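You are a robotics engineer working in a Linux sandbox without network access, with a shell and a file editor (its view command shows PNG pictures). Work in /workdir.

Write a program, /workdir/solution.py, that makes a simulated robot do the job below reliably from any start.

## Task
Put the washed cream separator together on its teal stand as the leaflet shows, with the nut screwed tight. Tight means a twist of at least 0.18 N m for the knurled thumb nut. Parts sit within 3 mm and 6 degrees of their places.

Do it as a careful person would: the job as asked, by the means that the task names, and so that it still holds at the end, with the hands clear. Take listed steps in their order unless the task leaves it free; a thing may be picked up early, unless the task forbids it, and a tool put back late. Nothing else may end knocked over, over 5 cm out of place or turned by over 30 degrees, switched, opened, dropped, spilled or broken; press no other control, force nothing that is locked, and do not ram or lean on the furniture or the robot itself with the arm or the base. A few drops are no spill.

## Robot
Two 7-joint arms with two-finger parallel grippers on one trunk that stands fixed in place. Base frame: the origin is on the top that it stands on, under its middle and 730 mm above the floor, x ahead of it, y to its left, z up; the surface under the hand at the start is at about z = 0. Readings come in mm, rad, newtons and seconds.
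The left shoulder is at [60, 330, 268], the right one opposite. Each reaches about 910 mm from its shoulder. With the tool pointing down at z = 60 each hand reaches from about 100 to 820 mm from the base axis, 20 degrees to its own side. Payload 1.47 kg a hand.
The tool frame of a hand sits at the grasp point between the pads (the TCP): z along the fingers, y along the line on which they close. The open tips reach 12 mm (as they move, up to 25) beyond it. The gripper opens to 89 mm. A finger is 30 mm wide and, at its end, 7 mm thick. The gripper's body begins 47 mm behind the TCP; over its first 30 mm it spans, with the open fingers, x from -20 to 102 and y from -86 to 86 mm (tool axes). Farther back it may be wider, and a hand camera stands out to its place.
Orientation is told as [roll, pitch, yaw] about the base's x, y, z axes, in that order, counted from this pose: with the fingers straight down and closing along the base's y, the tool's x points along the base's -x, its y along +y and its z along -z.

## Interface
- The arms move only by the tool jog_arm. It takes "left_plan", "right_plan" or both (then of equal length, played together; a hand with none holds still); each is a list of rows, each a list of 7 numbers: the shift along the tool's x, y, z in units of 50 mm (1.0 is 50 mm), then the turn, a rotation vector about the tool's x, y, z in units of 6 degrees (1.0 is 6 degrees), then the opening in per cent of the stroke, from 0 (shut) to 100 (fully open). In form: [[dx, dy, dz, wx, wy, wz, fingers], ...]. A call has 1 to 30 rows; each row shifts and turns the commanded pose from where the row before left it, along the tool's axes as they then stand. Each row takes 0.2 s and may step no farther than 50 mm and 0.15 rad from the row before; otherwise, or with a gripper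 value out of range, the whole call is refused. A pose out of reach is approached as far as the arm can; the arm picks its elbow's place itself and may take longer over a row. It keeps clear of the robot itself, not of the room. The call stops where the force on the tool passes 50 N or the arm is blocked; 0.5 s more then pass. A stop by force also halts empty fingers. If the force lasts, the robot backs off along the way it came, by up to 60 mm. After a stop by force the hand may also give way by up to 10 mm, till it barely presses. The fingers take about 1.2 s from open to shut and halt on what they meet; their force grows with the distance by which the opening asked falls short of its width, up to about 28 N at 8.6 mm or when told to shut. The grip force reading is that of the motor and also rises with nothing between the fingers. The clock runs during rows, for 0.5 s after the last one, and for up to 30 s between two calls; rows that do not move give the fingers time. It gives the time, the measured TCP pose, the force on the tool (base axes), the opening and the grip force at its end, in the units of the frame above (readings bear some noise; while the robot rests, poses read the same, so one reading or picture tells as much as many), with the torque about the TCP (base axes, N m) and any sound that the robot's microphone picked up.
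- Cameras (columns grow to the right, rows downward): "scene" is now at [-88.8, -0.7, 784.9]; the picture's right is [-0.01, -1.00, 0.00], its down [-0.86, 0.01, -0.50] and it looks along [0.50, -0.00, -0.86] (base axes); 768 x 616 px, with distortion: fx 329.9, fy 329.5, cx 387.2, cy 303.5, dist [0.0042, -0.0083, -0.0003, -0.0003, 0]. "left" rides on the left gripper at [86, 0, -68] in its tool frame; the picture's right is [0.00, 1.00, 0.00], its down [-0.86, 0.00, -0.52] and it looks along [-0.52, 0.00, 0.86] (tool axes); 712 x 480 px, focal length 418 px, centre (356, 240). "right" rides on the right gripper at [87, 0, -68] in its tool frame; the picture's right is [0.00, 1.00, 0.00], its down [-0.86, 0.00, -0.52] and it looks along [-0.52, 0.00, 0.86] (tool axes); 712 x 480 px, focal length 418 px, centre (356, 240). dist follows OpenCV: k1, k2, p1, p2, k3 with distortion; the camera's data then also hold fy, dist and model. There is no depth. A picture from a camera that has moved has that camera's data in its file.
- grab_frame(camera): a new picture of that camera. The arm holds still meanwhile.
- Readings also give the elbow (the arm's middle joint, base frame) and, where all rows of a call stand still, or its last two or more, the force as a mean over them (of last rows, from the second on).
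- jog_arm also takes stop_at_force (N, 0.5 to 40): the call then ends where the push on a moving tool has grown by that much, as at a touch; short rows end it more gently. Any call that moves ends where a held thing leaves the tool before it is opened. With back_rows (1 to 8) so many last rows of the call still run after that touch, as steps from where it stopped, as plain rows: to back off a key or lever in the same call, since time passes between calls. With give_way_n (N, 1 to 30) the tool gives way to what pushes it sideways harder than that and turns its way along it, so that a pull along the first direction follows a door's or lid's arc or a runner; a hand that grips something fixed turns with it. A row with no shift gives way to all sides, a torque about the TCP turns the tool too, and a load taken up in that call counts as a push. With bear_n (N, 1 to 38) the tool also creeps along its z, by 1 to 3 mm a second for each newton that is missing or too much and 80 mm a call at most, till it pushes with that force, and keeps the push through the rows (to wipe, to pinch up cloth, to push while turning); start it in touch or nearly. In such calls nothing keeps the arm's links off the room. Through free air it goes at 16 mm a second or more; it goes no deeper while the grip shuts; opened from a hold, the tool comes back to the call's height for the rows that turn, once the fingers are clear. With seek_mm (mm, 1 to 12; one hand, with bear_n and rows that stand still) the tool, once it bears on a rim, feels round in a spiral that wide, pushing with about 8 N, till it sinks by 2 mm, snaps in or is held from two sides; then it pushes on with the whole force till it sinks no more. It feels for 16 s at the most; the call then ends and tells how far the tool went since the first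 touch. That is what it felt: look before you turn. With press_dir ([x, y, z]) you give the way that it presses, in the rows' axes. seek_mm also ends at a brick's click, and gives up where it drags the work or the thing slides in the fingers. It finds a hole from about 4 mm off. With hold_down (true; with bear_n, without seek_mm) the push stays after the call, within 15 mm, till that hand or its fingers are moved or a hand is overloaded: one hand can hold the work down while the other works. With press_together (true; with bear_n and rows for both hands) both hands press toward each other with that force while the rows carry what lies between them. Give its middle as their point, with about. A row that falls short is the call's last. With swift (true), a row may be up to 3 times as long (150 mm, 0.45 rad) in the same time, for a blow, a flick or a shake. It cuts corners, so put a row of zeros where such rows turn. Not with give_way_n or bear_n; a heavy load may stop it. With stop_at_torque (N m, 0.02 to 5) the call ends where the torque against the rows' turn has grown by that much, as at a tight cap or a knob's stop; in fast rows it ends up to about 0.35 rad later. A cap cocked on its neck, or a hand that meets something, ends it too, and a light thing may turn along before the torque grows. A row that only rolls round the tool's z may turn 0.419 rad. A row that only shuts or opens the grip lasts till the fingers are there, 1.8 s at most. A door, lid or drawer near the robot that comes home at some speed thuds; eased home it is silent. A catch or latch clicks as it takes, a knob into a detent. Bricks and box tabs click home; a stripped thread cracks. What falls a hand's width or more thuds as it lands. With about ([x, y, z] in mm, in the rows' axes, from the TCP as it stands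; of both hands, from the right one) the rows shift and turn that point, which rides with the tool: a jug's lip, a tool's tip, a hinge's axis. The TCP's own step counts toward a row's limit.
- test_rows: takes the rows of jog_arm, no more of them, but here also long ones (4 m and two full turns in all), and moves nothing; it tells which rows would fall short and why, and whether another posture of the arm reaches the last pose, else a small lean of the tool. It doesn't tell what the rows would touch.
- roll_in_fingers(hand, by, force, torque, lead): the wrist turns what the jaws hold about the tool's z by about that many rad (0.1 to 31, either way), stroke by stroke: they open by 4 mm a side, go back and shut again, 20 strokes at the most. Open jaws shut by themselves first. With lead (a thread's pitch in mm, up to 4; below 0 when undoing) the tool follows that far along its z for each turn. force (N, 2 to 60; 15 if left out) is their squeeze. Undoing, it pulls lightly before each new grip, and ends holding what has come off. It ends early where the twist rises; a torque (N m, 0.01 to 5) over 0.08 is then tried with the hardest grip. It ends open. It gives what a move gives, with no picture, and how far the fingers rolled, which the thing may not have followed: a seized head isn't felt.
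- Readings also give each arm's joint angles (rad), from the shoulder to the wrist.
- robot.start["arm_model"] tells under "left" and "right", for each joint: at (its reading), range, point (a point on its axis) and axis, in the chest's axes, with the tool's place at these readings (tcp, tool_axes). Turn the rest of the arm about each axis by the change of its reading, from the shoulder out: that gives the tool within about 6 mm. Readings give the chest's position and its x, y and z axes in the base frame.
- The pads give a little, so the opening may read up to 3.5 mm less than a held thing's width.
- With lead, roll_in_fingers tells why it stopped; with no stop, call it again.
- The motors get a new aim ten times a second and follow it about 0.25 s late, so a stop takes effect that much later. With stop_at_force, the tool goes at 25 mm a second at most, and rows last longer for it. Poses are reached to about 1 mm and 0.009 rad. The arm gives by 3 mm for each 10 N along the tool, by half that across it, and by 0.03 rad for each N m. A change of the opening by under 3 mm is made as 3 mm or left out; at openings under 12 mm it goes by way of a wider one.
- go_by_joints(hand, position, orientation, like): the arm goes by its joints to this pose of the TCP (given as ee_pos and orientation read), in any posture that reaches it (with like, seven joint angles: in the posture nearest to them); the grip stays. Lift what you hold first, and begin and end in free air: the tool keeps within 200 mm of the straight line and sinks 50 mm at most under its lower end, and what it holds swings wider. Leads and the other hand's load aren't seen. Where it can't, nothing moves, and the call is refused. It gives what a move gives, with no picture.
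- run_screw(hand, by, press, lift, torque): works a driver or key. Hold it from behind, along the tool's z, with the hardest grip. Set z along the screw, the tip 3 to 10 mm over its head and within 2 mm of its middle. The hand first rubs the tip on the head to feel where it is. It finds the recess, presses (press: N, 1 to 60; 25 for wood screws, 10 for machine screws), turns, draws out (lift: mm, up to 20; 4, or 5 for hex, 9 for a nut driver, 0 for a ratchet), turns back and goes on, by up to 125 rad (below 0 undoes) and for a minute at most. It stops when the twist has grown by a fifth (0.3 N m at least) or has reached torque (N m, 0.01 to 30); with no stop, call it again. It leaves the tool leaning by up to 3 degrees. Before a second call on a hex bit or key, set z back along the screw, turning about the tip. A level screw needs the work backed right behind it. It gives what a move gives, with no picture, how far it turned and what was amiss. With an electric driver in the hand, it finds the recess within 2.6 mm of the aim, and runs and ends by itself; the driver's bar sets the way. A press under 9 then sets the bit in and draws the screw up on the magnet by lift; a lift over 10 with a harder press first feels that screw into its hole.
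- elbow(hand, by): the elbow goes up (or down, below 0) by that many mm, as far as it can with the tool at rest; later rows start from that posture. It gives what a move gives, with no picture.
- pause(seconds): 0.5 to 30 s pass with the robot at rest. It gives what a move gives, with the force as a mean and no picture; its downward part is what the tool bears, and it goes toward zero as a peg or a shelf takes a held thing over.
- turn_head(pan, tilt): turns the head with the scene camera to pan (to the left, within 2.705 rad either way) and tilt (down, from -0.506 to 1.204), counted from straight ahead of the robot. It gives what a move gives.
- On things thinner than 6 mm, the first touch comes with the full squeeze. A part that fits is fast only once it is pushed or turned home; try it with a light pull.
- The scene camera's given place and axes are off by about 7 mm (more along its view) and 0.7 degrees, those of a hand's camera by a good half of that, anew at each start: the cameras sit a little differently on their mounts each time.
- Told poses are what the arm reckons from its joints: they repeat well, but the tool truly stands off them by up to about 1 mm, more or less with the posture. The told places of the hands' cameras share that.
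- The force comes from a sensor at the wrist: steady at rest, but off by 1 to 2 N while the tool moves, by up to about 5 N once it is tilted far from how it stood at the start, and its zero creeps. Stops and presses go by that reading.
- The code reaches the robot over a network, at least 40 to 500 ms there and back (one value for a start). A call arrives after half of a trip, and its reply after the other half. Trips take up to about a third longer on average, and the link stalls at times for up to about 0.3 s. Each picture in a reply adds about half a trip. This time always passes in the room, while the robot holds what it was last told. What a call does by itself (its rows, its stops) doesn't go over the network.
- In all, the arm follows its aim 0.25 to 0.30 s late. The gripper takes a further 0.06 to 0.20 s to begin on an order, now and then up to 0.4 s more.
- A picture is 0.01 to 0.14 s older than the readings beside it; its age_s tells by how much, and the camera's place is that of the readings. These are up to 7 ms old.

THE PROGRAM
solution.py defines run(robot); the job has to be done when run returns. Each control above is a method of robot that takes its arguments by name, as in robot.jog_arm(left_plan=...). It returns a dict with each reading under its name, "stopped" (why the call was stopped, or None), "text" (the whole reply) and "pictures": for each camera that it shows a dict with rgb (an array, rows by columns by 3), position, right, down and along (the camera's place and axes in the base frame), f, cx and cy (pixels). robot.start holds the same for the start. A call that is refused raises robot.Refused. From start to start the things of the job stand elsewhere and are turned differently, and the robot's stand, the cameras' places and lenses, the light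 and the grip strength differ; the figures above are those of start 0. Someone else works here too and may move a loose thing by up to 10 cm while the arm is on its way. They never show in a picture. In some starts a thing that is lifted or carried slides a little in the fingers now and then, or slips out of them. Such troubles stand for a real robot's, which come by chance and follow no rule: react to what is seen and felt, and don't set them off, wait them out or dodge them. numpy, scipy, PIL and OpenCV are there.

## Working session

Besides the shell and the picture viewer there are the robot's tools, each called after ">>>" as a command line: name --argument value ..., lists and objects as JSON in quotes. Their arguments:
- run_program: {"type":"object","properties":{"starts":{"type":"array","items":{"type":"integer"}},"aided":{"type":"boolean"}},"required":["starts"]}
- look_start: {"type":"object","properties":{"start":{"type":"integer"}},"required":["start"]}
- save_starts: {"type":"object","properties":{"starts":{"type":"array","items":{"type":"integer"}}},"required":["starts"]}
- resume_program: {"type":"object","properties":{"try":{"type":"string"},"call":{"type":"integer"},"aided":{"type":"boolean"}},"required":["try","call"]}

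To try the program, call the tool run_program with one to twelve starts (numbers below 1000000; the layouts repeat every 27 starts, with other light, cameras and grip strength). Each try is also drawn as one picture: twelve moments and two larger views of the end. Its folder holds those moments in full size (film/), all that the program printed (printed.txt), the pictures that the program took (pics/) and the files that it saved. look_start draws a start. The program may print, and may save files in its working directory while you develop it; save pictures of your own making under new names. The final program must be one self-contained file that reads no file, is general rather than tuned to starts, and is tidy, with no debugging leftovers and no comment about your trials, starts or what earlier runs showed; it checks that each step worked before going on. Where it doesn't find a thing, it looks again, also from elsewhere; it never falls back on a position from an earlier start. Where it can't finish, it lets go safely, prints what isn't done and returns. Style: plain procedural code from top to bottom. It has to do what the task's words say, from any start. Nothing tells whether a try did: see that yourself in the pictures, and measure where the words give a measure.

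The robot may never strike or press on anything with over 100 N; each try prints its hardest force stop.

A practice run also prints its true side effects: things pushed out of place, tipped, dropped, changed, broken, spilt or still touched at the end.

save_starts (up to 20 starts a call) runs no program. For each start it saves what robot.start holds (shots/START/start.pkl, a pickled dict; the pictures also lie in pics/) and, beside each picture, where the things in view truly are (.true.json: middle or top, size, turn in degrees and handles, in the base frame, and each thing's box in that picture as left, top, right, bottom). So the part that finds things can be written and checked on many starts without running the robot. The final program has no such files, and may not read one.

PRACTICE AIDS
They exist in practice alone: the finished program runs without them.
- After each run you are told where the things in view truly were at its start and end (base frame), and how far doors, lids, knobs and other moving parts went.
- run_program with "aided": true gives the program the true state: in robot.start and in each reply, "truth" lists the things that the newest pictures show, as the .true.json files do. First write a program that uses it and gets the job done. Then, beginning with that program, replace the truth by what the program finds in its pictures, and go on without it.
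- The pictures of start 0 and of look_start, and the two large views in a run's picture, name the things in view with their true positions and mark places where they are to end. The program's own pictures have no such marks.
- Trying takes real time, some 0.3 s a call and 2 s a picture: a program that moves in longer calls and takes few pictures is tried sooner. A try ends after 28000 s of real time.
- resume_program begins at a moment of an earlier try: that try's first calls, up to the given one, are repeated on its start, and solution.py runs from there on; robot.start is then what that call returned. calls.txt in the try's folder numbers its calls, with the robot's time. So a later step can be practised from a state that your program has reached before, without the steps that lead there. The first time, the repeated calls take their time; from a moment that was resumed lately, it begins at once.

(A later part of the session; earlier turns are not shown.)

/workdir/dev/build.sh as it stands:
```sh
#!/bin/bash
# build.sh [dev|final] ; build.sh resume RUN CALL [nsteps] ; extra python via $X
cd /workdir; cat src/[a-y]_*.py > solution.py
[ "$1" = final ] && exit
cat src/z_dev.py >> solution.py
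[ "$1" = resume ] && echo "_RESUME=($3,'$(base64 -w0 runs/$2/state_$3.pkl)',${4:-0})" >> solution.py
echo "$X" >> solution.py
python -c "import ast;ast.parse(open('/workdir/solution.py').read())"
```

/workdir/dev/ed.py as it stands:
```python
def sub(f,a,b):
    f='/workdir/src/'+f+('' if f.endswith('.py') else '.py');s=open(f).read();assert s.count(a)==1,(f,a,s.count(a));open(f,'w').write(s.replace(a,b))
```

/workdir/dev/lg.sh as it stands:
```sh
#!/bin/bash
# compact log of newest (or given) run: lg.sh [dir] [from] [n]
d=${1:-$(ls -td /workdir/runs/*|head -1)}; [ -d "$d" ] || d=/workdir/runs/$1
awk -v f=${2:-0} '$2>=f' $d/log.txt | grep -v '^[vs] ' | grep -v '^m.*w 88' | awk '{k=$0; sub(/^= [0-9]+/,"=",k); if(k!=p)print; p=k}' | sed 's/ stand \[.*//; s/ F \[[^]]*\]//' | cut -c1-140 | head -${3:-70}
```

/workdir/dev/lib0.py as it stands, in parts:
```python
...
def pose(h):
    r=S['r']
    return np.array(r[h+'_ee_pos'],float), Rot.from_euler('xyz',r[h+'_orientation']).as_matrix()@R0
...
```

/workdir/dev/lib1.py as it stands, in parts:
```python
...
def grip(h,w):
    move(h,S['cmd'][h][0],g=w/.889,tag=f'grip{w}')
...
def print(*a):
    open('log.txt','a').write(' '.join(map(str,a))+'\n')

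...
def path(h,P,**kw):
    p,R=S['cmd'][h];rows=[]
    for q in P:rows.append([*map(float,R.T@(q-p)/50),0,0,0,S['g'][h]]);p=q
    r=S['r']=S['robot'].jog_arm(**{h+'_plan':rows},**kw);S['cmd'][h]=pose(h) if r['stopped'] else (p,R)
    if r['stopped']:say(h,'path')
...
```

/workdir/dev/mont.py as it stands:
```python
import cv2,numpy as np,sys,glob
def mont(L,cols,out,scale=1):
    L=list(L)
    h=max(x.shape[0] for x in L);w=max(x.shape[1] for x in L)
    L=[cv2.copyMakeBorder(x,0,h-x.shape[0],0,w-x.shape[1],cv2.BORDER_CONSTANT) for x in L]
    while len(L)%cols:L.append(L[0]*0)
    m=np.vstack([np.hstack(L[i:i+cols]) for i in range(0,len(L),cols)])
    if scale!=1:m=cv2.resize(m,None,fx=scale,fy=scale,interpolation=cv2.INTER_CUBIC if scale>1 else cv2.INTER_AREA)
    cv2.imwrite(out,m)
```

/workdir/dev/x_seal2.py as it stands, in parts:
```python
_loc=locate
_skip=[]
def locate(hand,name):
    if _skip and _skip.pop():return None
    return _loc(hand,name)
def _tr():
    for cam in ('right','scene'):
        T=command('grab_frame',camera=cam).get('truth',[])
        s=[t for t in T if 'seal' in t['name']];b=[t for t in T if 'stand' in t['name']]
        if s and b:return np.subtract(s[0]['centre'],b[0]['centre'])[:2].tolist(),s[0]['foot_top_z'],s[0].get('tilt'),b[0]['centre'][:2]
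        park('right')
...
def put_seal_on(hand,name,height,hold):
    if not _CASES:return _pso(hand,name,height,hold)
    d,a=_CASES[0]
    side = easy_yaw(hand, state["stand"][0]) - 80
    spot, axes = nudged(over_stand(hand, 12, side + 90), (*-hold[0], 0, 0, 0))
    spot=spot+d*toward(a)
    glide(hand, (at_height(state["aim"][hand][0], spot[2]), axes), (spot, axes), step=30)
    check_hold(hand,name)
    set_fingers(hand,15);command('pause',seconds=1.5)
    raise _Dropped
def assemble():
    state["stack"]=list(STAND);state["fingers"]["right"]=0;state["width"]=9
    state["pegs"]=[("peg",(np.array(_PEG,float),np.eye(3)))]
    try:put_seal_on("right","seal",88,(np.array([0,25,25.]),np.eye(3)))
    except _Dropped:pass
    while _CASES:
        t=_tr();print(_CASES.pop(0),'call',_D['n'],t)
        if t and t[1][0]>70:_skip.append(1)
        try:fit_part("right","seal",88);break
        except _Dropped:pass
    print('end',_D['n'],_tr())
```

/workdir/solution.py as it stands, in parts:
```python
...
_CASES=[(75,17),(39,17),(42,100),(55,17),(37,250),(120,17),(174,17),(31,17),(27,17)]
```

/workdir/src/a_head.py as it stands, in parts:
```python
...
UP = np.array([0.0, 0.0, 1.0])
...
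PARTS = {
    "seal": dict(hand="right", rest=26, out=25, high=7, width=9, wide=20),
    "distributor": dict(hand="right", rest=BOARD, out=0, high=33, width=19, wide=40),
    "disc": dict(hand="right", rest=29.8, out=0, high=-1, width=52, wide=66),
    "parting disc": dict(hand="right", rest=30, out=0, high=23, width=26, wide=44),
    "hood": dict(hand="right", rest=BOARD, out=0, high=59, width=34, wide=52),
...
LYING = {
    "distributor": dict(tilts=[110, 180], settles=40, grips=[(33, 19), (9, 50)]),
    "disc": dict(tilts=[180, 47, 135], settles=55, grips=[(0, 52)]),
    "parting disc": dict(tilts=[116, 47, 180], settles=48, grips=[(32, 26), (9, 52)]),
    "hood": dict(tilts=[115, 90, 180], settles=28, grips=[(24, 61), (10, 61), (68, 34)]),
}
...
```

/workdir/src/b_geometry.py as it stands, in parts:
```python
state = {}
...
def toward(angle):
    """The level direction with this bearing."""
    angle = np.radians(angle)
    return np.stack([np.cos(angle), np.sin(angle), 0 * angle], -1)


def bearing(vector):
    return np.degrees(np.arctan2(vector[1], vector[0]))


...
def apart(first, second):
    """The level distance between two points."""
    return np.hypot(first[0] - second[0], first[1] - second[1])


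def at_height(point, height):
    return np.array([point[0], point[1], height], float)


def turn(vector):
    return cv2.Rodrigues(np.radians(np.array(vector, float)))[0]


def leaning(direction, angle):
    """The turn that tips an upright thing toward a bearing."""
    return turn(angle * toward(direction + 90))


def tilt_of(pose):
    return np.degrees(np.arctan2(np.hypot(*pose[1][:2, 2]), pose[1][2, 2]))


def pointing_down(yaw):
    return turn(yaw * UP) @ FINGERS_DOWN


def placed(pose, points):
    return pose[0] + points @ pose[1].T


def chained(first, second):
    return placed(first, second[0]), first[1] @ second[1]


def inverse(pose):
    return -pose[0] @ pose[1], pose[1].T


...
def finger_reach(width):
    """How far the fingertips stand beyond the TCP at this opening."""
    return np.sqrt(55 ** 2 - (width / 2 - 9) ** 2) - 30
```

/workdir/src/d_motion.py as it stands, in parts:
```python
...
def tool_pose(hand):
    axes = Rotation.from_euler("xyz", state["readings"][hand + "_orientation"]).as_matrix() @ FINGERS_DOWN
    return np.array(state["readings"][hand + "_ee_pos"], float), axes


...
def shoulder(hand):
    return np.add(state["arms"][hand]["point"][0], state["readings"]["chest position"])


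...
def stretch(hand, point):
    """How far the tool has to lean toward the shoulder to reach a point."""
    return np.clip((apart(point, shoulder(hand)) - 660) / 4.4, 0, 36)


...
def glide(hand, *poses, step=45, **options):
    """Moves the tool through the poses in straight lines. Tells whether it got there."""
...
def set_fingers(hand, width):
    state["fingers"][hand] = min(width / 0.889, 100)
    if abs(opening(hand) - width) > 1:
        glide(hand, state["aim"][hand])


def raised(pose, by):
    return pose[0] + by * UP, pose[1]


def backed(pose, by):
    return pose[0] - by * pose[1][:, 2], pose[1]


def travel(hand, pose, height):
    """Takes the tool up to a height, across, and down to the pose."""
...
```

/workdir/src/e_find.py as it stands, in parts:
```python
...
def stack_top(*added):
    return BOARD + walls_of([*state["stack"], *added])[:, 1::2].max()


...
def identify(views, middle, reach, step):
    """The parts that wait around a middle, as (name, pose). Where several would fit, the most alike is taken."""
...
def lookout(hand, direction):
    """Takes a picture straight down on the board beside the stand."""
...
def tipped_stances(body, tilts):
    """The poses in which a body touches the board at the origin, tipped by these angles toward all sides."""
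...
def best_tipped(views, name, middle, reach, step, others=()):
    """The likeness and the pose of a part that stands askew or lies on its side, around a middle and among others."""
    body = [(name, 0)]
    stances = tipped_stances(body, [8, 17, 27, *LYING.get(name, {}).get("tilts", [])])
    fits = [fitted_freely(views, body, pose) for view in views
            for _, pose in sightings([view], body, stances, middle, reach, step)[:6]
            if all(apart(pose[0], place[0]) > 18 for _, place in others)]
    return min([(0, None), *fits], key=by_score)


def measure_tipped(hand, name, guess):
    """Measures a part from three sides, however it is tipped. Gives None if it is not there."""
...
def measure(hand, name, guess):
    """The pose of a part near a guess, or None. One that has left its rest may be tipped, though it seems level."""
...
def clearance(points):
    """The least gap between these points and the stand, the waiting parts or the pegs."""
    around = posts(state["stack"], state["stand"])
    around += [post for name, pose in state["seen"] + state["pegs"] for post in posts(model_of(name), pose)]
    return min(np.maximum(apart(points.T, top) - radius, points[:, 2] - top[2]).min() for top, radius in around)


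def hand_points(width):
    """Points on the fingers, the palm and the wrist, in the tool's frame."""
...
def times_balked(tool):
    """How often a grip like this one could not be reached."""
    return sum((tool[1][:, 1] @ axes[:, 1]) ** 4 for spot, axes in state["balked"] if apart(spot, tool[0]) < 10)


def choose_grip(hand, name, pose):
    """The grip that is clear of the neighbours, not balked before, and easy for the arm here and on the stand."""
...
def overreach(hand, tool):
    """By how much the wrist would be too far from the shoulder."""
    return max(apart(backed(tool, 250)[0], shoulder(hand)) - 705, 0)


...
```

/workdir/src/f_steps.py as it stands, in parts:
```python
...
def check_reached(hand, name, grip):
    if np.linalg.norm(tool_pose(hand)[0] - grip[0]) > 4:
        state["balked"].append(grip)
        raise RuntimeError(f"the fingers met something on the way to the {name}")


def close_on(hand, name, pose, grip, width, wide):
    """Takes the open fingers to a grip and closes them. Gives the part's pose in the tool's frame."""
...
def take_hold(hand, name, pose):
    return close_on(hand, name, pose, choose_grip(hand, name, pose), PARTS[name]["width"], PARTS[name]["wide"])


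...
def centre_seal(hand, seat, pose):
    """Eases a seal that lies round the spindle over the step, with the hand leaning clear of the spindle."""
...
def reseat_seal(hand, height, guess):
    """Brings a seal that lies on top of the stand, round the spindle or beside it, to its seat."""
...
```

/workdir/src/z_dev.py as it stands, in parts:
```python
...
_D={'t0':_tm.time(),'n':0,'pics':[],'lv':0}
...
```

View /workdir/dev/a.png

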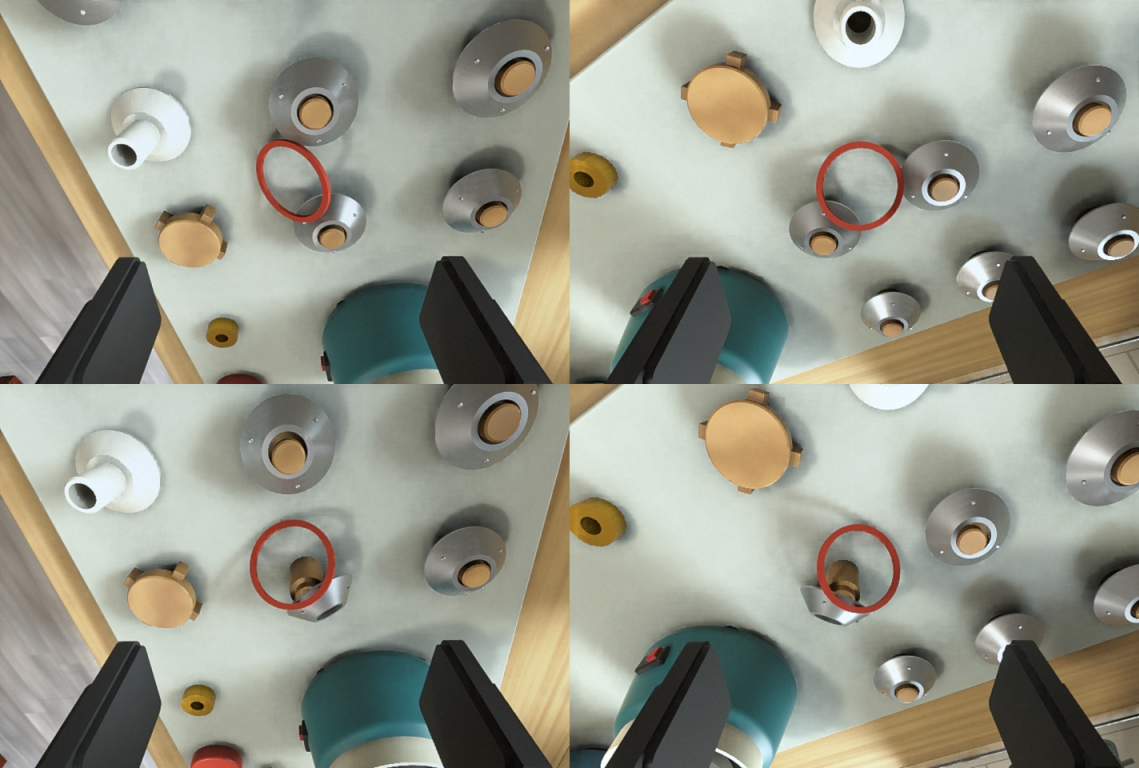

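```bash
cd /workdir && grep -c "out of reach" runs/0[56]*/log.txt | grep -v ':0'; cat > dev/e.py <<'E'
import sys;sys.path.insert(0,'dev')
from ed import sub
sub('e_find','''    part = PARTS[name]
    contact = placed''','''    part, leans = PARTS[name], name == "seal" and tilt_of(pose) > 3
    contact = placed''')
sub('e_find','''    if not part["out"]:
        slant = np.clip(np.degrees(np.arctan2(-axes[2, 0], -axes[2, 2])), -25, 25)
        axes = axes @ turn((0, stretch(hand, contact) + slant, 0))
    return backed((contact, axes), finger_reach(part["width"]) - 7)
''','''    limit, deep = (45, min(7 + 0.3 * tilt_of(pose), 19)) if leans else (25, 7)
    if leans or not part["out"]:
        slant = np.clip(np.degrees(np.arctan2(-axes[2, 0], -axes[2, 2])), -limit, limit)
        axes = axes @ turn((0, stretch(hand, contact) + slant, 0))
    return backed((contact, axes), finger_reach(part["width"]) - deep)
''')
o='''def overreach(hand, tool):
    """By how much the wrist would be too far from the shoulder."""
    return max(apart(backed(tool, 250)[0], shoulder(hand)) - 705, 0)


'''
sub('e_find',o,'')
sub('e_find','def times_balked(tool):',o+'def times_balked(tool):')
sub('e_find','''        return room - strain - 0.005 * later - 20''','''        return room - strain - overreach(hand, tool) - 0.005 * later - 20''')
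sub('f_steps','''    glide(hand, backed(grip, 60), step=20)
''','''    glide(hand, backed(grip, 60), step=20)
    check_reached(hand, name, grip, 75)
''')
sub('f_steps','''def check_reached(hand, name, grip):
    if np.linalg.norm(tool_pose(hand)[0] - grip[0]) > 4:
        state["balked"].append(grip)
        raise RuntimeError(f"the fingers met something on the way to the {name}")''','''def check_reached(hand, name, grip, within=4):
    if np.linalg.norm(tool_pose(hand)[0] - grip[0]) > within:
        state["balked"].append(grip)
        raise RuntimeError(f"the fingers did not get to the {name}")''')
sub('f_steps','''    """Moves a seal that leans on something to a free spot close by; a grip on it there would not last the way."""''','''    """Moves a seal that leans on something to a free spot close by, where it settles flat for a proper grip."""''')
sub('f_steps','''    level = leaning(bearing(pose[1][:, 2]), -tilt_of(pose)) @ pose[1]
    landing = chained((spot + 3 * UP, level), inverse(take_hold(hand, "seal", pose)))
    glide(hand, raised(state["aim"][hand], 25), raised(landing, 30), step=8)
''','''    landed = raised((spot, pose[1]), 2 - (ring @ pose[1][2]).min())
    landing = chained(landed, inverse(take_hold(hand, "seal", pose)))
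    glide(hand, raised(state["aim"][hand], 35), raised(landing, 35), step=8)
''')
E
python dev/e.py
python - <<'E'
s=open('/workdir/dev/x_seal2.py').read()
s=s.replace('''    return _loc(hand,name)
''','''    if not _D.get('seen'):
        _D['seen']=identify([lookout(hand,w) for w in (-55,-25,15)],state['stand'][0],600,2.5)
    state['seen']=[e for e in _D['seen'] if e[0]!='seal']
    t=_tr();print('   at',t)
    if not t:return _loc(hand,name)
    if t[1][0]>70:return None
    g=state['stand'][0]+(*t[0],0),np.eye(3)
    return measure(hand,name,g) or measure_tipped(hand,name,g)
''')
s=s.replace("        if t and t[1][0]>70:_skip.append(1)\n","        if _tm.time()-_D['t0']>900:_CASES.clear()\n")
open('/workdir/dev/x_seal2.py','w').write(s)
E
X="$(cat dev/x_seal2.py)
_PEG=(644,-73,26)
_CASES=[(75,17),(39,17),(42,100),(55,17),(37,250),(120,17),(174,17),(31,17),(27,17)]" dev/build.sh resume 077_start5015 20
```

```text
runs/050_start90/log.txt:1
runs/052_start97/log.txt:30
runs/054_start97/log.txt:79
runs/055_start85/log.txt:129
runs/056_start97/log.txt:34
runs/057_start97/log.txt:3
```

>>> resume_program --try "076_start5015" --call 48 --aided true

```text
start 5015: the program crashed; ended at 432 s after 198 calls; force stops 0; side effects: none; picture: runs/086_start5015/film.png
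truly, at the start (base frame, mm): separator stand middle [432.0, -80.0, 96.0], turned 137.0 degrees; rubber bowl seal middle [644.0, -73.0, 28.0], turned 137.0 degrees; milk distributor middle [709.0, -133.0, 35.0], turned 137.0 degrees; cone disc middle [773.0, -193.0, 36.0], turned 137.0 degrees; cone disc middle [837.0, -253.0, 36.0], turned 137.0 degrees; cone disc middle [573.0, -150.0, 36.0], turned 137.0 degrees; cone disc middle [637.0, -210.0, 36.0], turned 137.0 degrees; cone disc middle [701.0, -270.0, 36.0], turned 137.0 degrees; cone disc middle [501.0, -226.0, 36.0], turned 137.0 degrees; cone disc middle [565.0, -286.0, 36.0], turned 137.0 degrees; cone disc middle [630.0, -346.0, 36.0], turned 137.0 degrees; brass parting disc middle [694.0, -406.0, 44.0], turned 137.0 degrees; bowl hood middle [766.0, -330.0, 45.0], turned 137.0 degrees; skim milk pan middle [260.0, 6.0, 41.0], turned -43.0 degrees; cream pan middle [372.0, 107.0, 30.0], turned -23.0 degrees; float chamber middle [250.0, 296.0, 32.0], turned 137.0 degrees
truly, at the end (base frame, mm): separator stand middle [432.0, -80.0, 96.0], turned 137.0 degrees; rubber bowl seal middle [415.0, -112.0, 104.0], turned -170.0 degrees; milk distributor middle [709.0, -133.0, 35.0], turned 137.0 degrees; cone disc middle [773.0, -193.0, 36.0], turned 137.0 degrees; cone disc middle [837.0, -253.0, 36.0], turned 137.0 degrees; cone disc middle [572.0, -150.0, 36.0], turned 137.0 degrees; cone disc middle [637.0, -210.0, 36.0], turned 137.0 degrees; cone disc middle [701.0, -270.0, 36.0], turned 137.0 degrees; cone disc middle [501.0, -226.0, 36.0], turned 137.0 degrees; cone disc middle [565.0, -286.0, 36.0], turned 137.0 degrees; cone disc middle [630.0, -346.0, 36.0], turned 137.0 degrees; brass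 parting disc middle [694.0, -406.0, 44.0], turned 137.0 degrees; bowl hood middle [766.0, -330.0, 45.0], turned 137.0 degrees; skim milk pan middle [260.0, 6.0, 41.0], turned -43.0 degrees; cream pan middle [372.0, 107.0, 30.0], turned -23.0 degrees; float chamber middle [250.0, 296.0, 32.0], turned 137.0 degrees
(75, 17) call 24 ([185.0, -81.0], [6.0, 57.0], 142, [432.0, -80.0])
   at ([185.0, -81.0], [6.0, 57.0], 142, [432.0, -80.0])
Trying again: the seal leant on something and had to be laid flat first.
   at ([202.0, -66.0], [12.0, 15.0], 180, [432.0, -80.0])
Trying again: the seal is not in the fingers.
   at ([212.0, -61.0], [12.0, 15.0], 180, [432.0, -80.0])
(39, 17) call 121 ([68.0, 72.0], [12.0, 15.0], 0, [432.0, -80.0])
   at ([68.0, 72.0], [12.0, 15.0], 0, [432.0, -80.0])
(42, 100) call 150 ([-31.0, 98.0], [12.0, 15.0], 180, [432.0, -80.0])
   at ([-31.0, 98.0], [12.0, 15.0], 180, [432.0, -80.0])
(55, 17) call 182 ([90.0, 46.0], [12.0, 15.0], 0, [432.0, -80.0])
   at ([90.0, 46.0], [12.0, 15.0], 0, [432.0, -80.0])
(37, 250) call 211 ([-17.0, -32.0], [101.0, 107.0], 2, [432.0, -80.0])
   at ([-17.0, -32.0], [101.0, 107.0], 2, [432.0, -80.0])
Traceback (most recent call last):
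  File "solution.py", line 1504, in run
    try:assemble()
        ~~~~~~~~^^
  File "solution.py", line 1547, in assemble
    try:fit_part("right","seal",88);break
        ~~~~~~~~^^^^^^^^^^^^^^^^^^^
  File "solution.py", line 1470, in g
    r=fn(*a,**kw);_log(k,n,*show(a,r));return r
  File "solution.py", line 1383, in fit_part
    centre_seal(hand, height, pose)
    ~~~~~~~~~~~^^^^^^^^^^^^^^^^^^^^
  File "solution.py", line 1324, in centre_seal
    way = [(at_height(spot, seat[2] + rise) - corner, axes)
                            ~~~~^^^
TypeError: 'int' object is not subscriptable
```

```bash
cd /workdir && python - <<'E'
import sys;sys.path.insert(0,'dev')
from ed import sub
sub('f_steps','centre_seal(hand, height, pose)','reseat_seal(hand, height, pose)')
E
dev/lg.sh 086_start5015 66 30 | grep -v '^f'| cut -c1-110; tail -8 runs/086_start5015/calls.txt; X="$(cat dev/x_seal2.py | sed 's/    try:put_seal_on("right","seal",88.*/    try:state["fingers"]["right"]=17/')
_PEG=(644,-73,26)
_CASES=[(37,250),(36,17),(120,17),(174,17),(31,17),(27,17),(168,17),(178,22),(33,120)]" dev/build.sh resume 077_start5015 20
```

```text
= 66 seal [634, -146, 14] z[12, 15] t180 y-68
* 66 close_look <634.2 -145.8 12.0 t0.0 y0.0>
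= 70 seal [634, -146, 14] z[12, 15] t180 y-68
x 78 measure_tipped <634.3 -146.0 11.9 t0.2 y0.0>
m 79 jog_ <658.4 -138.0 139.5 t0.2 y-162.1> w 19.50 0.10
m 80 jog_ <621.0 -124.4 96.7 t0.1 y-150.1> w 19.50 0.00
m 81 jog_ <621.9 -124.0 40.7 t0.1 y-150.2> w 19.50 0.10
t 82 jog_ <622.1 -124.4 37.4 t0.1 y-150.2> w 19.50 0.10 stopped in row 7 (right hand): TOUCH
m 83 jog_ <622.1 -124.4 37.4 t0.1 y-150.2> w 19.50 0.10
m 84 jog_ <622.1 -124.0 37.2 t0.0 y-150.2> w 8.60 27.40
* 84 take_hold <-0.3 25.0 25.2 t0.0 y-150.2>
m 85 jog_ <622.0 -124.6 68.5 t0.1 y-150.2> w 8.60 27.80
m 86 jog_ <452.6 -49.8 216.2 t0.1 y-136.3> w 3.90 25.40
m 87 jog_ <453.5 -50.7 230.3 t0.1 y-136.3> w 3.90 26.00
m 88 go_b <621.2 -123.3 230.9 t0.2 y-150.1> w 3.90 25.30
m 89 jog_ <621.1 -123.2 83.1 t0.3 y-150.1> w 3.90 25.80
t 90 jog_ <621.0 -122.8 43.4 t0.2 y-150.1> w 3.50 25.50 stopped in row 12 (right hand): TOUCH
m 91 jog_ <622.1 -124.2 43.5 t0.2 y-150.1> w 17.90 0.00
m 92 jog_ <621.8 -124.4 68.4 t0.2 y-150.1> w 17.90 0.10
! 92 put_back
= 93 seal [644, -141, 14] z[12, 15] t180 y-48
m 94 jog_ <621.5 -123.8 224.8 t0.2 y-150.1> w 17.90 0.10
m 95 go_b <625.5 -125.1 224.2 t0.2 y-130.1> w 17.90 0.20
m 96 jog_ <626.5 -125.4 112.2 t0.3 y-130.2> w 17.90 0.20
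= 98 seal [644, -141, 14] z[12, 15] t180 y-48
* 98 close_look <644.2 -141.5 12.0 t0.0 y0.0>
239 426.7 s grab_frame
240 426.9 s grab_frame
241 427.9 s jog_arm
242 429.1 s go_by_joints
243 431.0 s jog_arm
244 431.1 s grab_frame
245 432.2 s go_by_joints
246 432.3 s grab_frame
```

>>> resume_program --try "086_start5015" --call 239 --aided true

```text
start 5015: the program ran to its end; ended at 896 s after 295 calls; force stops 0; side effects: none; picture: runs/087_start5015/film.png
truly, at the start (base frame, mm): separator stand middle [432.0, -80.0, 96.0], turned 137.0 degrees; rubber bowl seal middle [644.0, -73.0, 28.0], turned 137.0 degrees; milk distributor middle [709.0, -133.0, 35.0], turned 137.0 degrees; cone disc middle [773.0, -193.0, 36.0], turned 137.0 degrees; cone disc middle [837.0, -253.0, 36.0], turned 137.0 degrees; cone disc middle [573.0, -150.0, 36.0], turned 137.0 degrees; cone disc middle [637.0, -210.0, 36.0], turned 137.0 degrees; cone disc middle [701.0, -270.0, 36.0], turned 137.0 degrees; cone disc middle [501.0, -226.0, 36.0], turned 137.0 degrees; cone disc middle [565.0, -286.0, 36.0], turned 137.0 degrees; cone disc middle [630.0, -346.0, 36.0], turned 137.0 degrees; brass parting disc middle [694.0, -406.0, 44.0], turned 137.0 degrees; bowl hood middle [766.0, -330.0, 45.0], turned 137.0 degrees; skim milk pan middle [260.0, 6.0, 41.0], turned -43.0 degrees; cream pan middle [372.0, 107.0, 30.0], turned -23.0 degrees; float chamber middle [250.0, 296.0, 32.0], turned 137.0 degrees
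truly, at the end (base frame, mm): separator stand middle [432.0, -80.0, 96.0], turned 137.0 degrees; rubber bowl seal middle [401.0, -15.0, 40.0], turned 19.0 degrees; milk distributor middle [709.0, -133.0, 35.0], turned 137.0 degrees; cone disc middle [773.0, -193.0, 36.0], turned 137.0 degrees; cone disc middle [837.0, -253.0, 36.0], turned 137.0 degrees; cone disc middle [572.0, -150.0, 36.0], turned 137.0 degrees; cone disc middle [637.0, -210.0, 36.0], turned 137.0 degrees; cone disc middle [701.0, -270.0, 36.0], turned 137.0 degrees; cone disc middle [501.0, -226.0, 36.0], turned 137.0 degrees; cone disc middle [565.0, -286.0, 36.0], turned 137.0 degrees; cone disc middle [630.0, -346.0, 36.0], turned 137.0 degrees; brass parting disc middle [694.0, -406.0, 44.0], turned 137.0 degrees; bowl hood middle [766.0, -330.0, 45.0], turned 137.0 degrees; skim milk pan middle [260.0, 6.0, 41.0], turned -43.0 degrees; cream pan middle [372.0, 107.0, 30.0], turned -23.0 degrees; float chamber middle [250.0, 296.0, 32.0], turned 137.0 degrees
(37, 250) call 21 ([203.0, -65.0], [12.0, 15.0], 180, [432.0, -80.0])
   at ([203.0, -65.0], [12.0, 15.0], 180, [432.0, -80.0])
(36, 17) call 56 ([32.0, 18.0], [101.0, 106.0], 178, [432.0, -80.0])
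   at ([32.0, 18.0], [101.0, 106.0], 178, [432.0, -80.0])
(120, 17) call 80 ([106.0, 44.0], [12.0, 15.0], 180, [432.0, -80.0])
   at ([106.0, 44.0], [12.0, 15.0], 180, [432.0, -80.0])
(174, 17) call 109 ([152.0, 56.0], [12.0, 15.0], 180, [432.0, -80.0])
   at ([152.0, 56.0], [12.0, 15.0], 180, [432.0, -80.0])
(31, 17) call 141 ([92.0, 36.0], [12.0, 15.0], 0, [432.0, -80.0])
   at ([92.0, 36.0], [12.0, 15.0], 0, [432.0, -80.0])
(27, 17) call 170 ([108.0, 41.0], [12.0, 15.0], 0, [432.0, -80.0])
   at ([108.0, 41.0], [12.0, 15.0], 0, [432.0, -80.0])
(168, 17) call 199 ([149.0, 56.0], [12.0, 15.0], 0, [432.0, -80.0])
   at ([149.0, 56.0], [12.0, 15.0], 0, [432.0, -80.0])
(178, 22) call 231 ([158.0, 78.0], [11.0, 30.0], 13, [432.0, -80.0])
   at ([158.0, 78.0], [11.0, 30.0], 13, [432.0, -80.0])
Trying again: the seal leant on something and had to be laid flat first.
   at ([121.0, 47.0], [12.0, 15.0], 0, [432.0, -80.0])
(33, 120) call 294 ([-31.0, 65.0], [10.0, 69.0], 66, [432.0, -80.0])
   at ([-31.0, 65.0], [10.0, 69.0], 66, [432.0, -80.0])
the seal was not found
```

```bash
cd /workdir && cat > dev/e.py <<'E'
import sys;sys.path.insert(0,'dev')
from ed import sub
sub('e_find','''    body = [(name, 0)]
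    stances = tipped_stances(body, [8, 17, 27, *LYING.get(name, {}).get("tilts", [])])
''','''    body, steep = [(name, 0)], [40, 54, 68] if name == "seal" else LYING.get(name, {}).get("tilts", [])
    stances = tipped_stances(body, [8, 17, 27, *steep])
''')
sub('f_steps','''    check_reached(hand, name, grip)
    set_fingers(hand, 0)
''','''    check_reached(hand, name, grip, 4 + 0.25 * tilt_of(pose) * (name == "seal"))
    set_fingers(hand, 0)
''')
sub('f_steps','''inverse(take_hold(hand, "seal", pose)))
    glide(hand, raised(state["aim"][hand], 35), raised(landing, 35), step=8)
''','''inverse(close_on(hand, "seal", pose, choose_grip(hand, "seal", pose), 6.5, 20)))
    glide(hand, backed(state["aim"][hand], 35), raised(landing, 35), step=8)
''')
s=open('dev/x_seal2.py').read()
s=s.replace('''    glide(hand, (at_height(state''','''    if d<0:
        axes=leaning(a,60)@pointing_down(a)
        spot=at_height(state["stand"][0]-d*toward(a),48)-axes@hold[0]
        travel(hand,(spot,axes),230)
    else:glide(hand, (at_height(state''')
open('dev/x_seal2.py','w').write(s)
E
python dev/e.py; X="$(cat dev/x_seal2.py | sed 's/>900/>600/')
_PEG=(644,-73,26)
_CASES=[(-72,-45),(-76,-45),(22,17),(12,17)]" dev/build.sh resume 077_start5015 20
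```

```text
(no output)
```

>>> resume_program --try "076_start5015" --call 48 --aided true

```text
start 5015: the program ran to its end; ended at 186 s after 33 calls; force stops 0; side effects: none; picture: runs/088_start5015/film.png
truly, at the start (base frame, mm): separator stand middle [432.0, -80.0, 96.0], turned 137.0 degrees; rubber bowl seal middle [644.0, -73.0, 28.0], turned 137.0 degrees; milk distributor middle [709.0, -133.0, 35.0], turned 137.0 degrees; cone disc middle [773.0, -193.0, 36.0], turned 137.0 degrees; cone disc middle [837.0, -253.0, 36.0], turned 137.0 degrees; cone disc middle [573.0, -150.0, 36.0], turned 137.0 degrees; cone disc middle [637.0, -210.0, 36.0], turned 137.0 degrees; cone disc middle [701.0, -270.0, 36.0], turned 137.0 degrees; cone disc middle [501.0, -226.0, 36.0], turned 137.0 degrees; cone disc middle [565.0, -286.0, 36.0], turned 137.0 degrees; cone disc middle [630.0, -346.0, 36.0], turned 137.0 degrees; brass parting disc middle [694.0, -406.0, 44.0], turned 137.0 degrees; bowl hood middle [766.0, -330.0, 45.0], turned 137.0 degrees; skim milk pan middle [260.0, 6.0, 41.0], turned -43.0 degrees; cream pan middle [372.0, 107.0, 30.0], turned -23.0 degrees; float chamber middle [250.0, 296.0, 32.0], turned 137.0 degrees
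truly, at the end (base frame, mm): separator stand middle [432.0, -80.0, 96.0], turned 137.0 degrees; rubber bowl seal middle [479.0, -127.0, 41.0], turned -130.0 degrees; milk distributor middle [709.0, -133.0, 35.0], turned 137.0 degrees; cone disc middle [773.0, -193.0, 36.0], turned 137.0 degrees; cone disc middle [837.0, -253.0, 36.0], turned 137.0 degrees; cone disc middle [573.0, -150.0, 36.0], turned 137.0 degrees; cone disc middle [637.0, -210.0, 36.0], turned 137.0 degrees; cone disc middle [701.0, -270.0, 36.0], turned 137.0 degrees; cone disc middle [501.0, -226.0, 36.0], turned 137.0 degrees; cone disc middle [565.0, -286.0, 36.0], turned 137.0 degrees; cone disc middle [630.0, -346.0, 36.0], turned 137.0 degrees; brass parting disc middle [694.0, -406.0, 44.0], turned 137.0 degrees; bowl hood middle [766.0, -330.0, 45.0], turned 137.0 degrees; skim milk pan middle [260.0, 6.0, 41.0], turned -43.0 degrees; cream pan middle [372.0, 107.0, 30.0], turned -23.0 degrees; float chamber middle [250.0, 296.0, 32.0], turned 137.0 degrees
(-72, -45) call 26 ([47.0, -47.0], [0.0, 81.0], 78, [432.0, -80.0])
   at ([47.0, -47.0], [0.0, 81.0], 78, [432.0, -80.0])
the seal was not found
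```

```bash
cd /workdir && grep '^f' runs/088_start5015/log.txt | sort -k4 -r | head -3 | cut -c1-80; python - <<'E'
import glob,sys
sys.path.insert(0,'dev')
from mont import *
F=sorted(glob.glob('runs/088_start5015/pics/*.png'))[-3:]
mont([cv2.imread(f) for f in F],3,'dev/a.png',0.65)
E
```

```text
f 50 fitted_freely 0.16 <479.4 -125.6 42.3 t72.4 y14.8>
f 50 fitted_freely 0.16 <464.7 -116.3 18.7 t4.7 y-0.2>
f 50 fitted_freely 0.00 <475.7 -132.2 9.1 t12.1 y0.6>
```

View /workdir/dev/a.png

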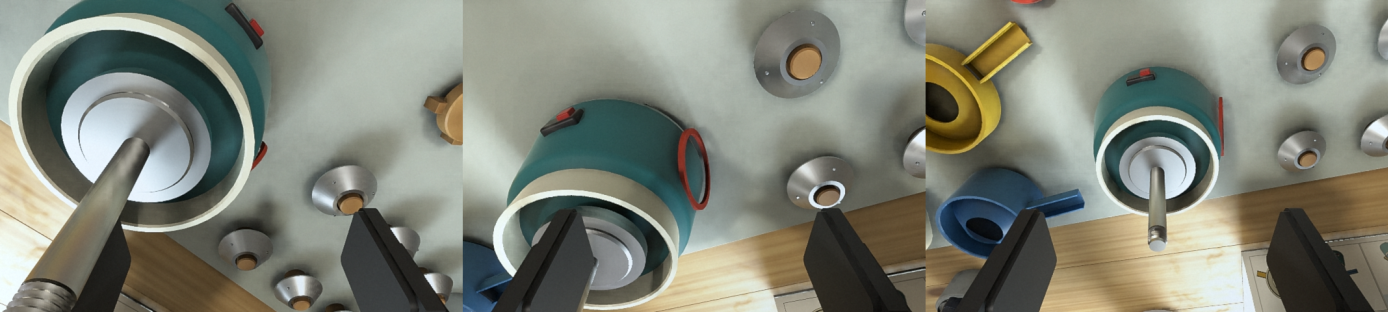

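```bash
cd /workdir && cat > dev/e.py <<'E'
import sys;sys.path.insert(0,'dev')
from ed import sub
sub('e_find','[40, 54, 68]','[40, 54]')
sub('f_steps','''    check_reached(hand, name, grip, 4 + 0.25 * tilt_of(pose) * (name == "seal"))
''','''    check_reached(hand, name, grip)
''')
sub('e_find','''        travel(hand, backed((middle + 25 * axes[:, 0], axes), 125), stack_top() + 45)
''','''        tools = [backed((middle + 25 * axes[:, 0], axes), way) for way in range(125, 300, 25)]
        travel(hand, max(tools, key=lambda tool: min(clearance(placed(tool, hand_points(89))), 12)), stack_top() + 45)
''')
E
python dev/e.py; dev/build.sh final; python dev/names.py | grep -v shadows; cp -r src dev/src_bak9
X='
_fp=fit_part
def fit_part(hand,name,height):
    if name!="seal":raise SystemExit
    _fp(hand,name,height)
_r2=run
def run(robot):
    try:_r2(robot)
    except SystemExit:pass
' dev/build.sh
```

```text
unused set()
long []
```

>>> run_program --starts '[5005,5009,2003]' --aided true

```text
start 5005: the program ran to its end; ended at 137 s after 63 calls; force stops 0; side effects: none; picture: runs/089_start5005/film.png
truly, at the start (base frame, mm): separator stand middle [428.0, -51.0, 96.0], turned 135.0 degrees; rubber bowl seal middle [640.0, -50.0, 28.0], turned 135.0 degrees; milk distributor middle [702.0, -112.0, 35.0], turned 135.0 degrees; cone disc middle [765.0, -173.0, 36.0], turned 135.0 degrees; cone disc middle [828.0, -235.0, 36.0], turned 135.0 degrees; cone disc middle [566.0, -125.0, 36.0], turned 135.0 degrees; cone disc middle [629.0, -186.0, 36.0], turned 135.0 degrees; cone disc middle [691.0, -248.0, 36.0], turned 135.0 degrees; cone disc middle [492.0, -199.0, 36.0], turned 135.0 degrees; cone disc middle [555.0, -261.0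, 36.0], turned 135.0 degrees; cone disc middle [618.0, -323.0, 36.0], turned 135.0 degrees; brass parting disc middle [680.0, -385.0, 44.0], turned 135.0 degrees; bowl hood middle [754.0, -310.0, 45.0], turned 135.0 degrees; skim milk pan middle [257.0, 39.0, 41.0], turned -45.0 degrees; cream pan middle [372.0, 137.0, 30.0], turned -25.0 degrees; float chamber middle [255.0, 329.0, 32.0], turned 135.0 degrees
truly, at the end (base frame, mm): separator stand middle [428.0, -51.0, 96.0], turned 135.0 degrees; rubber bowl seal middle [427.0, -51.0, 102.0], turned -178.0 degrees; milk distributor middle [702.0, -112.0, 35.0], turned 135.0 degrees; cone disc middle [765.0, -173.0, 36.0], turned 135.0 degrees; cone disc middle [828.0, -235.0, 36.0], turned 135.0 degrees; cone disc middle [566.0, -125.0, 36.0], turned 135.0 degrees; cone disc middle [629.0, -186.0, 36.0], turned 135.0 degrees; cone disc middle [691.0, -248.0, 36.0], turned 135.0 degrees; cone disc middle [492.0, -199.0, 36.0], turned 135.0 degrees; cone disc middle [555.0, -261.0, 36.0], turned 135.0 degrees; cone disc middle [618.0, -323.0, 36.0], turned 135.0 degrees; brass parting disc middle [680.0, -385.0, 44.0], turned 135.0 degrees; bowl hood middle [754.0, -310.0, 45.0], turned 135.0 degrees; skim milk pan middle [257.0, 39.0, 41.0], turned -45.0 degrees; cream pan middle [372.0, 137.0, 30.0], turned -25.0 degrees; float chamber middle [255.0, 329.0, 32.0], turned 135.0 degrees

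start 5009: the program ran to its end; ended at 120 s after 60 calls; force stops 0; side effects: none; picture: runs/089_start5009/film.png
truly, at the start (base frame, mm): separator stand middle [459.0, -94.0, 96.0], turned 136.0 degrees; rubber bowl seal middle [671.0, -92.0, 28.0], turned 136.0 degrees; milk distributor middle [734.0, -153.0, 35.0], turned 136.0 degrees; cone disc middle [797.0, -214.0, 36.0], turned 136.0 degrees; cone disc middle [860.0, -276.0, 36.0], turned 136.0 degrees; cone disc middle [598.0, -167.0, 36.0], turned 136.0 degrees; cone disc middle [661.0, -228.0, 36.0], turned 136.0 degrees; cone disc middle [724.0, -290.0, 36.0], turned 136.0 degrees; cone disc middle [524.0, -242.0, 36.0], turned 136.0 degrees; cone disc middle [588.0, -303.0, 36.0], turned 136.0 degrees; cone disc middle [651.0, -365.0, 36.0], turned 136.0 degrees; brass parting disc middle [714.0, -426.0, 44.0], turned 136.0 degrees; bowl hood middle [787.0, -351.0, 45.0], turned 136.0 degrees; skim milk pan middle [288.0, -5.0, 41.0], turned -44.0 degrees; cream pan middle [402.0, 94.0, 30.0], turned -24.0 degrees; float chamber middle [284.0, 285.0, 32.0], turned 136.0 degrees
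truly, at the end (base frame, mm): separator stand middle [459.0, -94.0, 96.0], turned 136.0 degrees; rubber bowl seal middle [459.0, -94.0, 102.0], turned -163.0 degrees; milk distributor middle [734.0, -153.0, 35.0], turned 136.0 degrees; cone disc middle [797.0, -214.0, 36.0], turned 136.0 degrees; cone disc middle [860.0, -276.0, 36.0], turned 136.0 degrees; cone disc middle [598.0, -167.0, 36.0], turned 136.0 degrees; cone disc middle [661.0, -228.0, 36.0], turned 136.0 degrees; cone disc middle [724.0, -290.0, 36.0], turned 136.0 degrees; cone disc middle [524.0, -242.0, 36.0], turned 136.0 degrees; cone disc middle [588.0, -303.0, 36.0], turned 136.0 degrees; cone disc middle [651.0, -365.0, 36.0], turned 136.0 degrees; brass parting disc middle [714.0, -426.0, 44.0], turned 136.0 degrees; bowl hood middle [787.0, -351.0, 45.0], turned 136.0 degrees; skim milk pan middle [288.0, -5.0, 41.0], turned -44.0 degrees; cream pan middle [402.0, 94.0, 30.0], turned -24.0 degrees; float chamber middle [284.0, 285.0, 32.0], turned 136.0 degrees

start 2003: the program ran to its end; ended at 125 s after 60 calls; force stops 0; side effects: none; picture: runs/089_start2003/film.png
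truly, at the start (base frame, mm): separator stand middle [431.0, -61.0, 96.0], turned 135.0 degrees; rubber bowl seal middle [644.0, -60.0, 28.0], turned 135.0 degrees; milk distributor middle [706.0, -122.0, 35.0], turned 135.0 degrees; cone disc middle [768.0, -184.0, 36.0], turned 135.0 degrees; cone disc middle [831.0, -246.0, 36.0], turned 135.0 degrees; cone disc middle [570.0, -135.0, 36.0], turned 135.0 degrees; cone disc middle [632.0, -197.0, 36.0], turned 135.0 degrees; cone disc middle [694.0, -259.0, 36.0], turned 135.0 degrees; cone disc middle [496.0, -209.0, 36.0], turned 135.0 degrees; cone disc middle [558.0, -271.0, 36.0], turned 135.0 degrees; cone disc middle [620.0, -333.0, 36.0], turned 135.0 degrees; brass parting disc middle [683.0, -395.0, 44.0], turned 135.0 degrees; bowl hood middle [757.0, -321.0, 45.0], turned 135.0 degrees; skim milk pan middle [262.0, 30.0, 41.0], turned -45.0 degrees; cream pan middle [377.0, 128.0, 30.0], turned -25.0 degrees; float chamber middle [260.0, 320.0, 32.0], turned 135.0 degrees
truly, at the end (base frame, mm): separator stand middle [431.0, -61.0, 96.0], turned 135.0 degrees; rubber bowl seal middle [431.0, -60.0, 102.0], turned -158.0 degrees; milk distributor middle [706.0, -122.0, 35.0], turned 135.0 degrees; cone disc middle [768.0, -184.0, 36.0], turned 135.0 degrees; cone disc middle [831.0, -246.0, 36.0], turned 135.0 degrees; cone disc middle [570.0, -135.0, 36.0], turned 135.0 degrees; cone disc middle [632.0, -197.0, 36.0], turned 135.0 degrees; cone disc middle [694.0, -259.0, 36.0], turned 135.0 degrees; cone disc middle [496.0, -209.0, 36.0], turned 135.0 degrees; cone disc middle [558.0, -271.0, 36.0], turned 135.0 degrees; cone disc middle [620.0, -333.0, 36.0], turned 135.0 degrees; brass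 parting disc middle [683.0, -395.0, 44.0], turned 135.0 degrees; bowl hood middle [757.0, -321.0, 45.0], turned 135.0 degrees; skim milk pan middle [262.0, 30.0, 41.0], turned -45.0 degrees; cream pan middle [377.0, 128.0, 30.0], turned -25.0 degrees; float chamber middle [260.0, 320.0, 32.0], turned 135.0 degrees
```

```bash
cd /workdir && for d in runs/089_*; do echo == $d; awk '$2>=46' $d/log.txt | grep -E '^[=t!*s] '| cut -c1-120 | head -14; done
```

```text
== runs/089_start2003
* 47 take_hold <-0.0 25.0 23.4 t0.3 y159.8>
= 50 seal [431, -62, 192] z[190, 193] t0 y-158 stand [431, -61, 96] z[12, 179] t0 y135
s 50 update_stand True <430.9 -62.1 12.0 t0.0 y0.0> 0.58
t 53 jog_ <403.4 -34.9 123.6 t27.8 y-134.3> w 8.90 27.60 F [-0.2, 0.4, 0.1] stopped in row 9 (right hand): TOUCH
= 60 seal [431, -60, 102] z[100, 104] t1 y-158 stand [431, -61, 96] z[12, 179] t0 y135
s 60 update_stand True <430.9 -62.1 12.0 t0.0 y0.0> 0.52
* 60 inspect <-0.7 0.4 0.0 t0.0 y0.0> 0.86
== runs/089_start5005
t 48 jog_ <609.7 33.0 37.8 t0.1 y179.9> w 19.60 0.10 F [0.1, 0.1, 0.1] stopped in row 6 (right hand): TOUCH
* 50 take_hold <0.4 25.0 25.4 t0.1 y179.9>
= 53 seal [427, -52, 192] z[190, 194] t0 y-178 stand [428, -51, 96] z[12, 179] t0 y135
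s 53 update_stand True <428.2 -51.0 12.0 t0.0 y0.0> 0.59
t 56 jog_ <400.1 -25.4 125.2 t27.9 y-132.9> w 8.80 27.60 F [-0.1, 0.8, 0.5] stopped in row 8 (right hand): TOUCH
= 63 seal [427, -51, 102] z[100, 103] t0 y-178 stand [428, -51, 96] z[12, 179] t0 y135
s 63 update_stand True <427.8 -50.9 12.0 t0.0 y0.0> 0.55
* 63 inspect <-0.3 0.5 0.0 t0.0 y0.0> 0.87
== runs/089_start5009
* 47 take_hold <-0.5 25.0 25.4 t0.0 y160.1>
= 50 seal [460, -94, 192] z[191, 194] t0 y-163 stand [459, -94, 96] z[12, 179] t0 y136
s 50 update_stand True <459.0 -94.0 12.0 t0.0 y0.0> 0.65
t 53 jog_ <435.1 -65.0 125.3 t28.1 y-139.2> w 8.80 27.40 F [0.0, 0.5, 0.5] stopped in row 8 (right hand): TOUCH
= 60 seal [459, -94, 102] z[100, 103] t0 y-163 stand [459, -94, 96] z[12, 179] t0 y136
s 60 update_stand True <459.1 -94.3 12.0 t0.0 y0.0> 0.60
* 60 inspect <0.8 0.8 0.0 t0.0 y0.0> 0.77
```

```bash
cd /workdir && dev/build.sh final; python dev/names.py | grep -v shadows; wc -l solution.py; cp solution.py dev/final_090.py; diff dev/final_076.py solution.py | grep '^>' | cut -c3- | head -130
```

```text
unused set()
long []
1430 solution.py
    "bowl base": [(32, 79), (32.2, 87.7), (23, 88), (23.1, 90.8), (5.9, 90.8)],
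    "spindle": [(5.9, 90.8), (5.9, 157), (5.2, 167), (0, 167)],
HUES = {"stand": TEAL, "collar": IVORY, "bowl base": STEEL, "spindle": STEEL, "switch": STEEL, "rocker": RED,
        "seal": RED, "peg": WOOD, "cross": WOOD, "distributor": IVORY, "disc": STEEL, "parting disc": BRASS,
        "hood": STEEL, "nut": BRASS, "skim pan": BLUE, "skim spout": BLUE, "cream pan": YELLOW, "cream spout": YELLOW,
STAND = [("stand", 0), ("collar", 0), ("bowl base", 0), ("spindle", 0)]
    body, steep = [(name, 0)], [40, 54] if name == "seal" else LYING.get(name, {}).get("tilts", [])
    stances = tipped_stances(body, [8, 17, 27, *steep])
        tools = [backed((middle + 25 * axes[:, 0], axes), way) for way in range(125, 300, 25)]
        travel(hand, max(tools, key=lambda tool: min(clearance(placed(tool, hand_points(89))), 12)), stack_top() + 45)
    part, leans = PARTS[name], name == "seal" and tilt_of(pose) > 3
    limit, deep = (45, min(7 + 0.3 * tilt_of(pose), 19)) if leans else (25, 7)
    if leans or not part["out"]:
        slant = np.clip(np.degrees(np.arctan2(-axes[2, 0], -axes[2, 2])), -limit, limit)
    return backed((contact, axes), finger_reach(part["width"]) - deep)
def overreach(hand, tool):
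    """By how much the wrist would be too far from the shoulder."""
    return max(apart(backed(tool, 250)[0], shoulder(hand)) - 705, 0)


        return room - strain - overreach(hand, tool) - 0.005 * later - 20 * abs(tool[1][2, 1]) - 12 * times_balked(tool)
def check_reached(hand, name, grip, within=4):
    if np.linalg.norm(tool_pose(hand)[0] - grip[0]) > within:
        raise RuntimeError(f"the fingers did not get to the {name}")
    check_reached(hand, name, grip, 75)
    floor = pose[0][2] if name == "seal" and tilt_of(pose) < 3 else min(pose[0][2], BOARD)
    tips_open, tips_shut = [placed(grip, hand_points(gap))[:, 2].min() - floor for gap in (wide, width)]
def shift_seal(hand, way):
    """Takes the seal along a short way of tool poses with a mere touch of both fingers, so that it stays round."""
    set_fingers(hand, 68)
    if not feel(hand, way[0]):
        glide(hand, raised(state["aim"][hand], 2))
    check_reached(hand, "seal", way[0])
    for width in np.arange(57.7, 55.5, -0.4):
        set_fingers(hand, 63)
        set_fingers(hand, width)
        if state["readings"][hand + "_grasp_force"] > 1:
            break
    glide(hand, *way[1:])
    set_fingers(hand, 68)
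    glide(hand, raised(way[-1], 75))


    """Lifts the seal off its peg and lays it on the board. Gives its pose there."""
    shift_seal(hand, way)
    """Moves a seal that leans on something to a free spot close by, where it settles flat for a proper grip."""
    landed = raised((spot, pose[1]), 2 - (ring @ pose[1][2]).min())
    landing = chained(landed, inverse(close_on(hand, "seal", pose, choose_grip(hand, "seal", pose), 6.5, 20)))
    glide(hand, backed(state["aim"][hand], 35), raised(landing, 35), step=8)
    """Carries the seal level and threads it on aslant, so that the held side lands first, beside the step."""
    spot, axes = nudged(over_stand(hand, 12, side + 90), (*-hold[0], 0, 0, 0))
    glide(hand, (at_height((2 * state["aim"][hand][0] + spot) / 3, spot[2]), axes), (spot, axes), step=30)
    axes = leaning(side, 28) @ axes
    seated = state["stand"][0] + (height + 1) * UP + 27.8 * toward(side) - axes @ (hold[0][0], -2.4, 24), axes
    glide(hand, raised(seated, 55))
    if not holds(hand):
        return True
def put_in_place(hand, name, height, hold):
    """Puts a held part on, looking at the stand anew whenever it does not go on."""
    put = {"seal": put_seal_on, "nut": screw_nut_on}.get(name, put_on)
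    for _ in range(3):
        if put(hand, name, height, hold):
            return
        spot, axes = over_stand(hand, PARTS[name]["high"] + 70)
        travel(hand, (spot + 80 * axes[:, 0], axes), spot[2])
        watch_stand(hand, slack=3)
    raise RuntimeError(f"the {name} did not go on")


def stray_seal(view, height):
    """The pose of a seal that lies on top of the stand, off its seat, or None."""
    score, pose = best_match([view], [("seal", 0)], [seat_pose("seal", height + 2)], grid(1, 48, 48, 0))
    return refined([view], [("seal", 0)], pose, LEVEL) if score > 0.12 else None


    if score > 0.35:
        return pose
    return stray_seal(view, height) if name == "seal" else None
    play = 1.8 if name == "seal" or PARTS[name]["hand"] == "left" and name != "tap" else 3.5
def centre_seal(hand, seat, pose):
    """Eases a seal that lies round the spindle over the step, with the hand leaning clear of the spindle."""
    side = bearing(pose[0] - seat)
    axes = leaning(side, 40) @ pointing_along(hand, seat, side)
    corner = min((axes @ (edge, 0, finger_reach(57)) for edge in (-15, 15)), key=lambda point: point[2])
    way = [(at_height(spot, seat[2] + rise) - corner, axes)
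           for spot, rise in ((pose[0], 0), (pose[0], 15), (seat, 15), (seat, 2))]
    travel(hand, raised(way[0], 95), stack_top() + 50)
    shift_seal(hand, way)


def reseat_seal(hand, height, guess):
    """Brings a seal that lies on top of the stand, round the spindle or beside it, to its seat."""
    seat = seat_pose("seal", height)[0]
    pose = measure_tipped(hand, "seal", (guess[0], leaning(bearing(guess[0] - seat), 8))) or guess
    if apart(pose[0], seat) < 24:
        centre_seal(hand, seat, pose)
    else:
        hold = take_hold(hand, "seal", pose)
        lift(hand, "seal", pose[0] - state["stand"][0])
        put_in_place(hand, "seal", height, hold)


    if name == "nut":
        raise LookupError("the nut does not sit right")
    """Fetches a part and puts it on. A missing part may have slipped onto the stand."""
    put_in_place(hand, name, height, take_up(hand, name, pose))
            elif name == "seal":
                reseat_seal(hand, height, pose)
```

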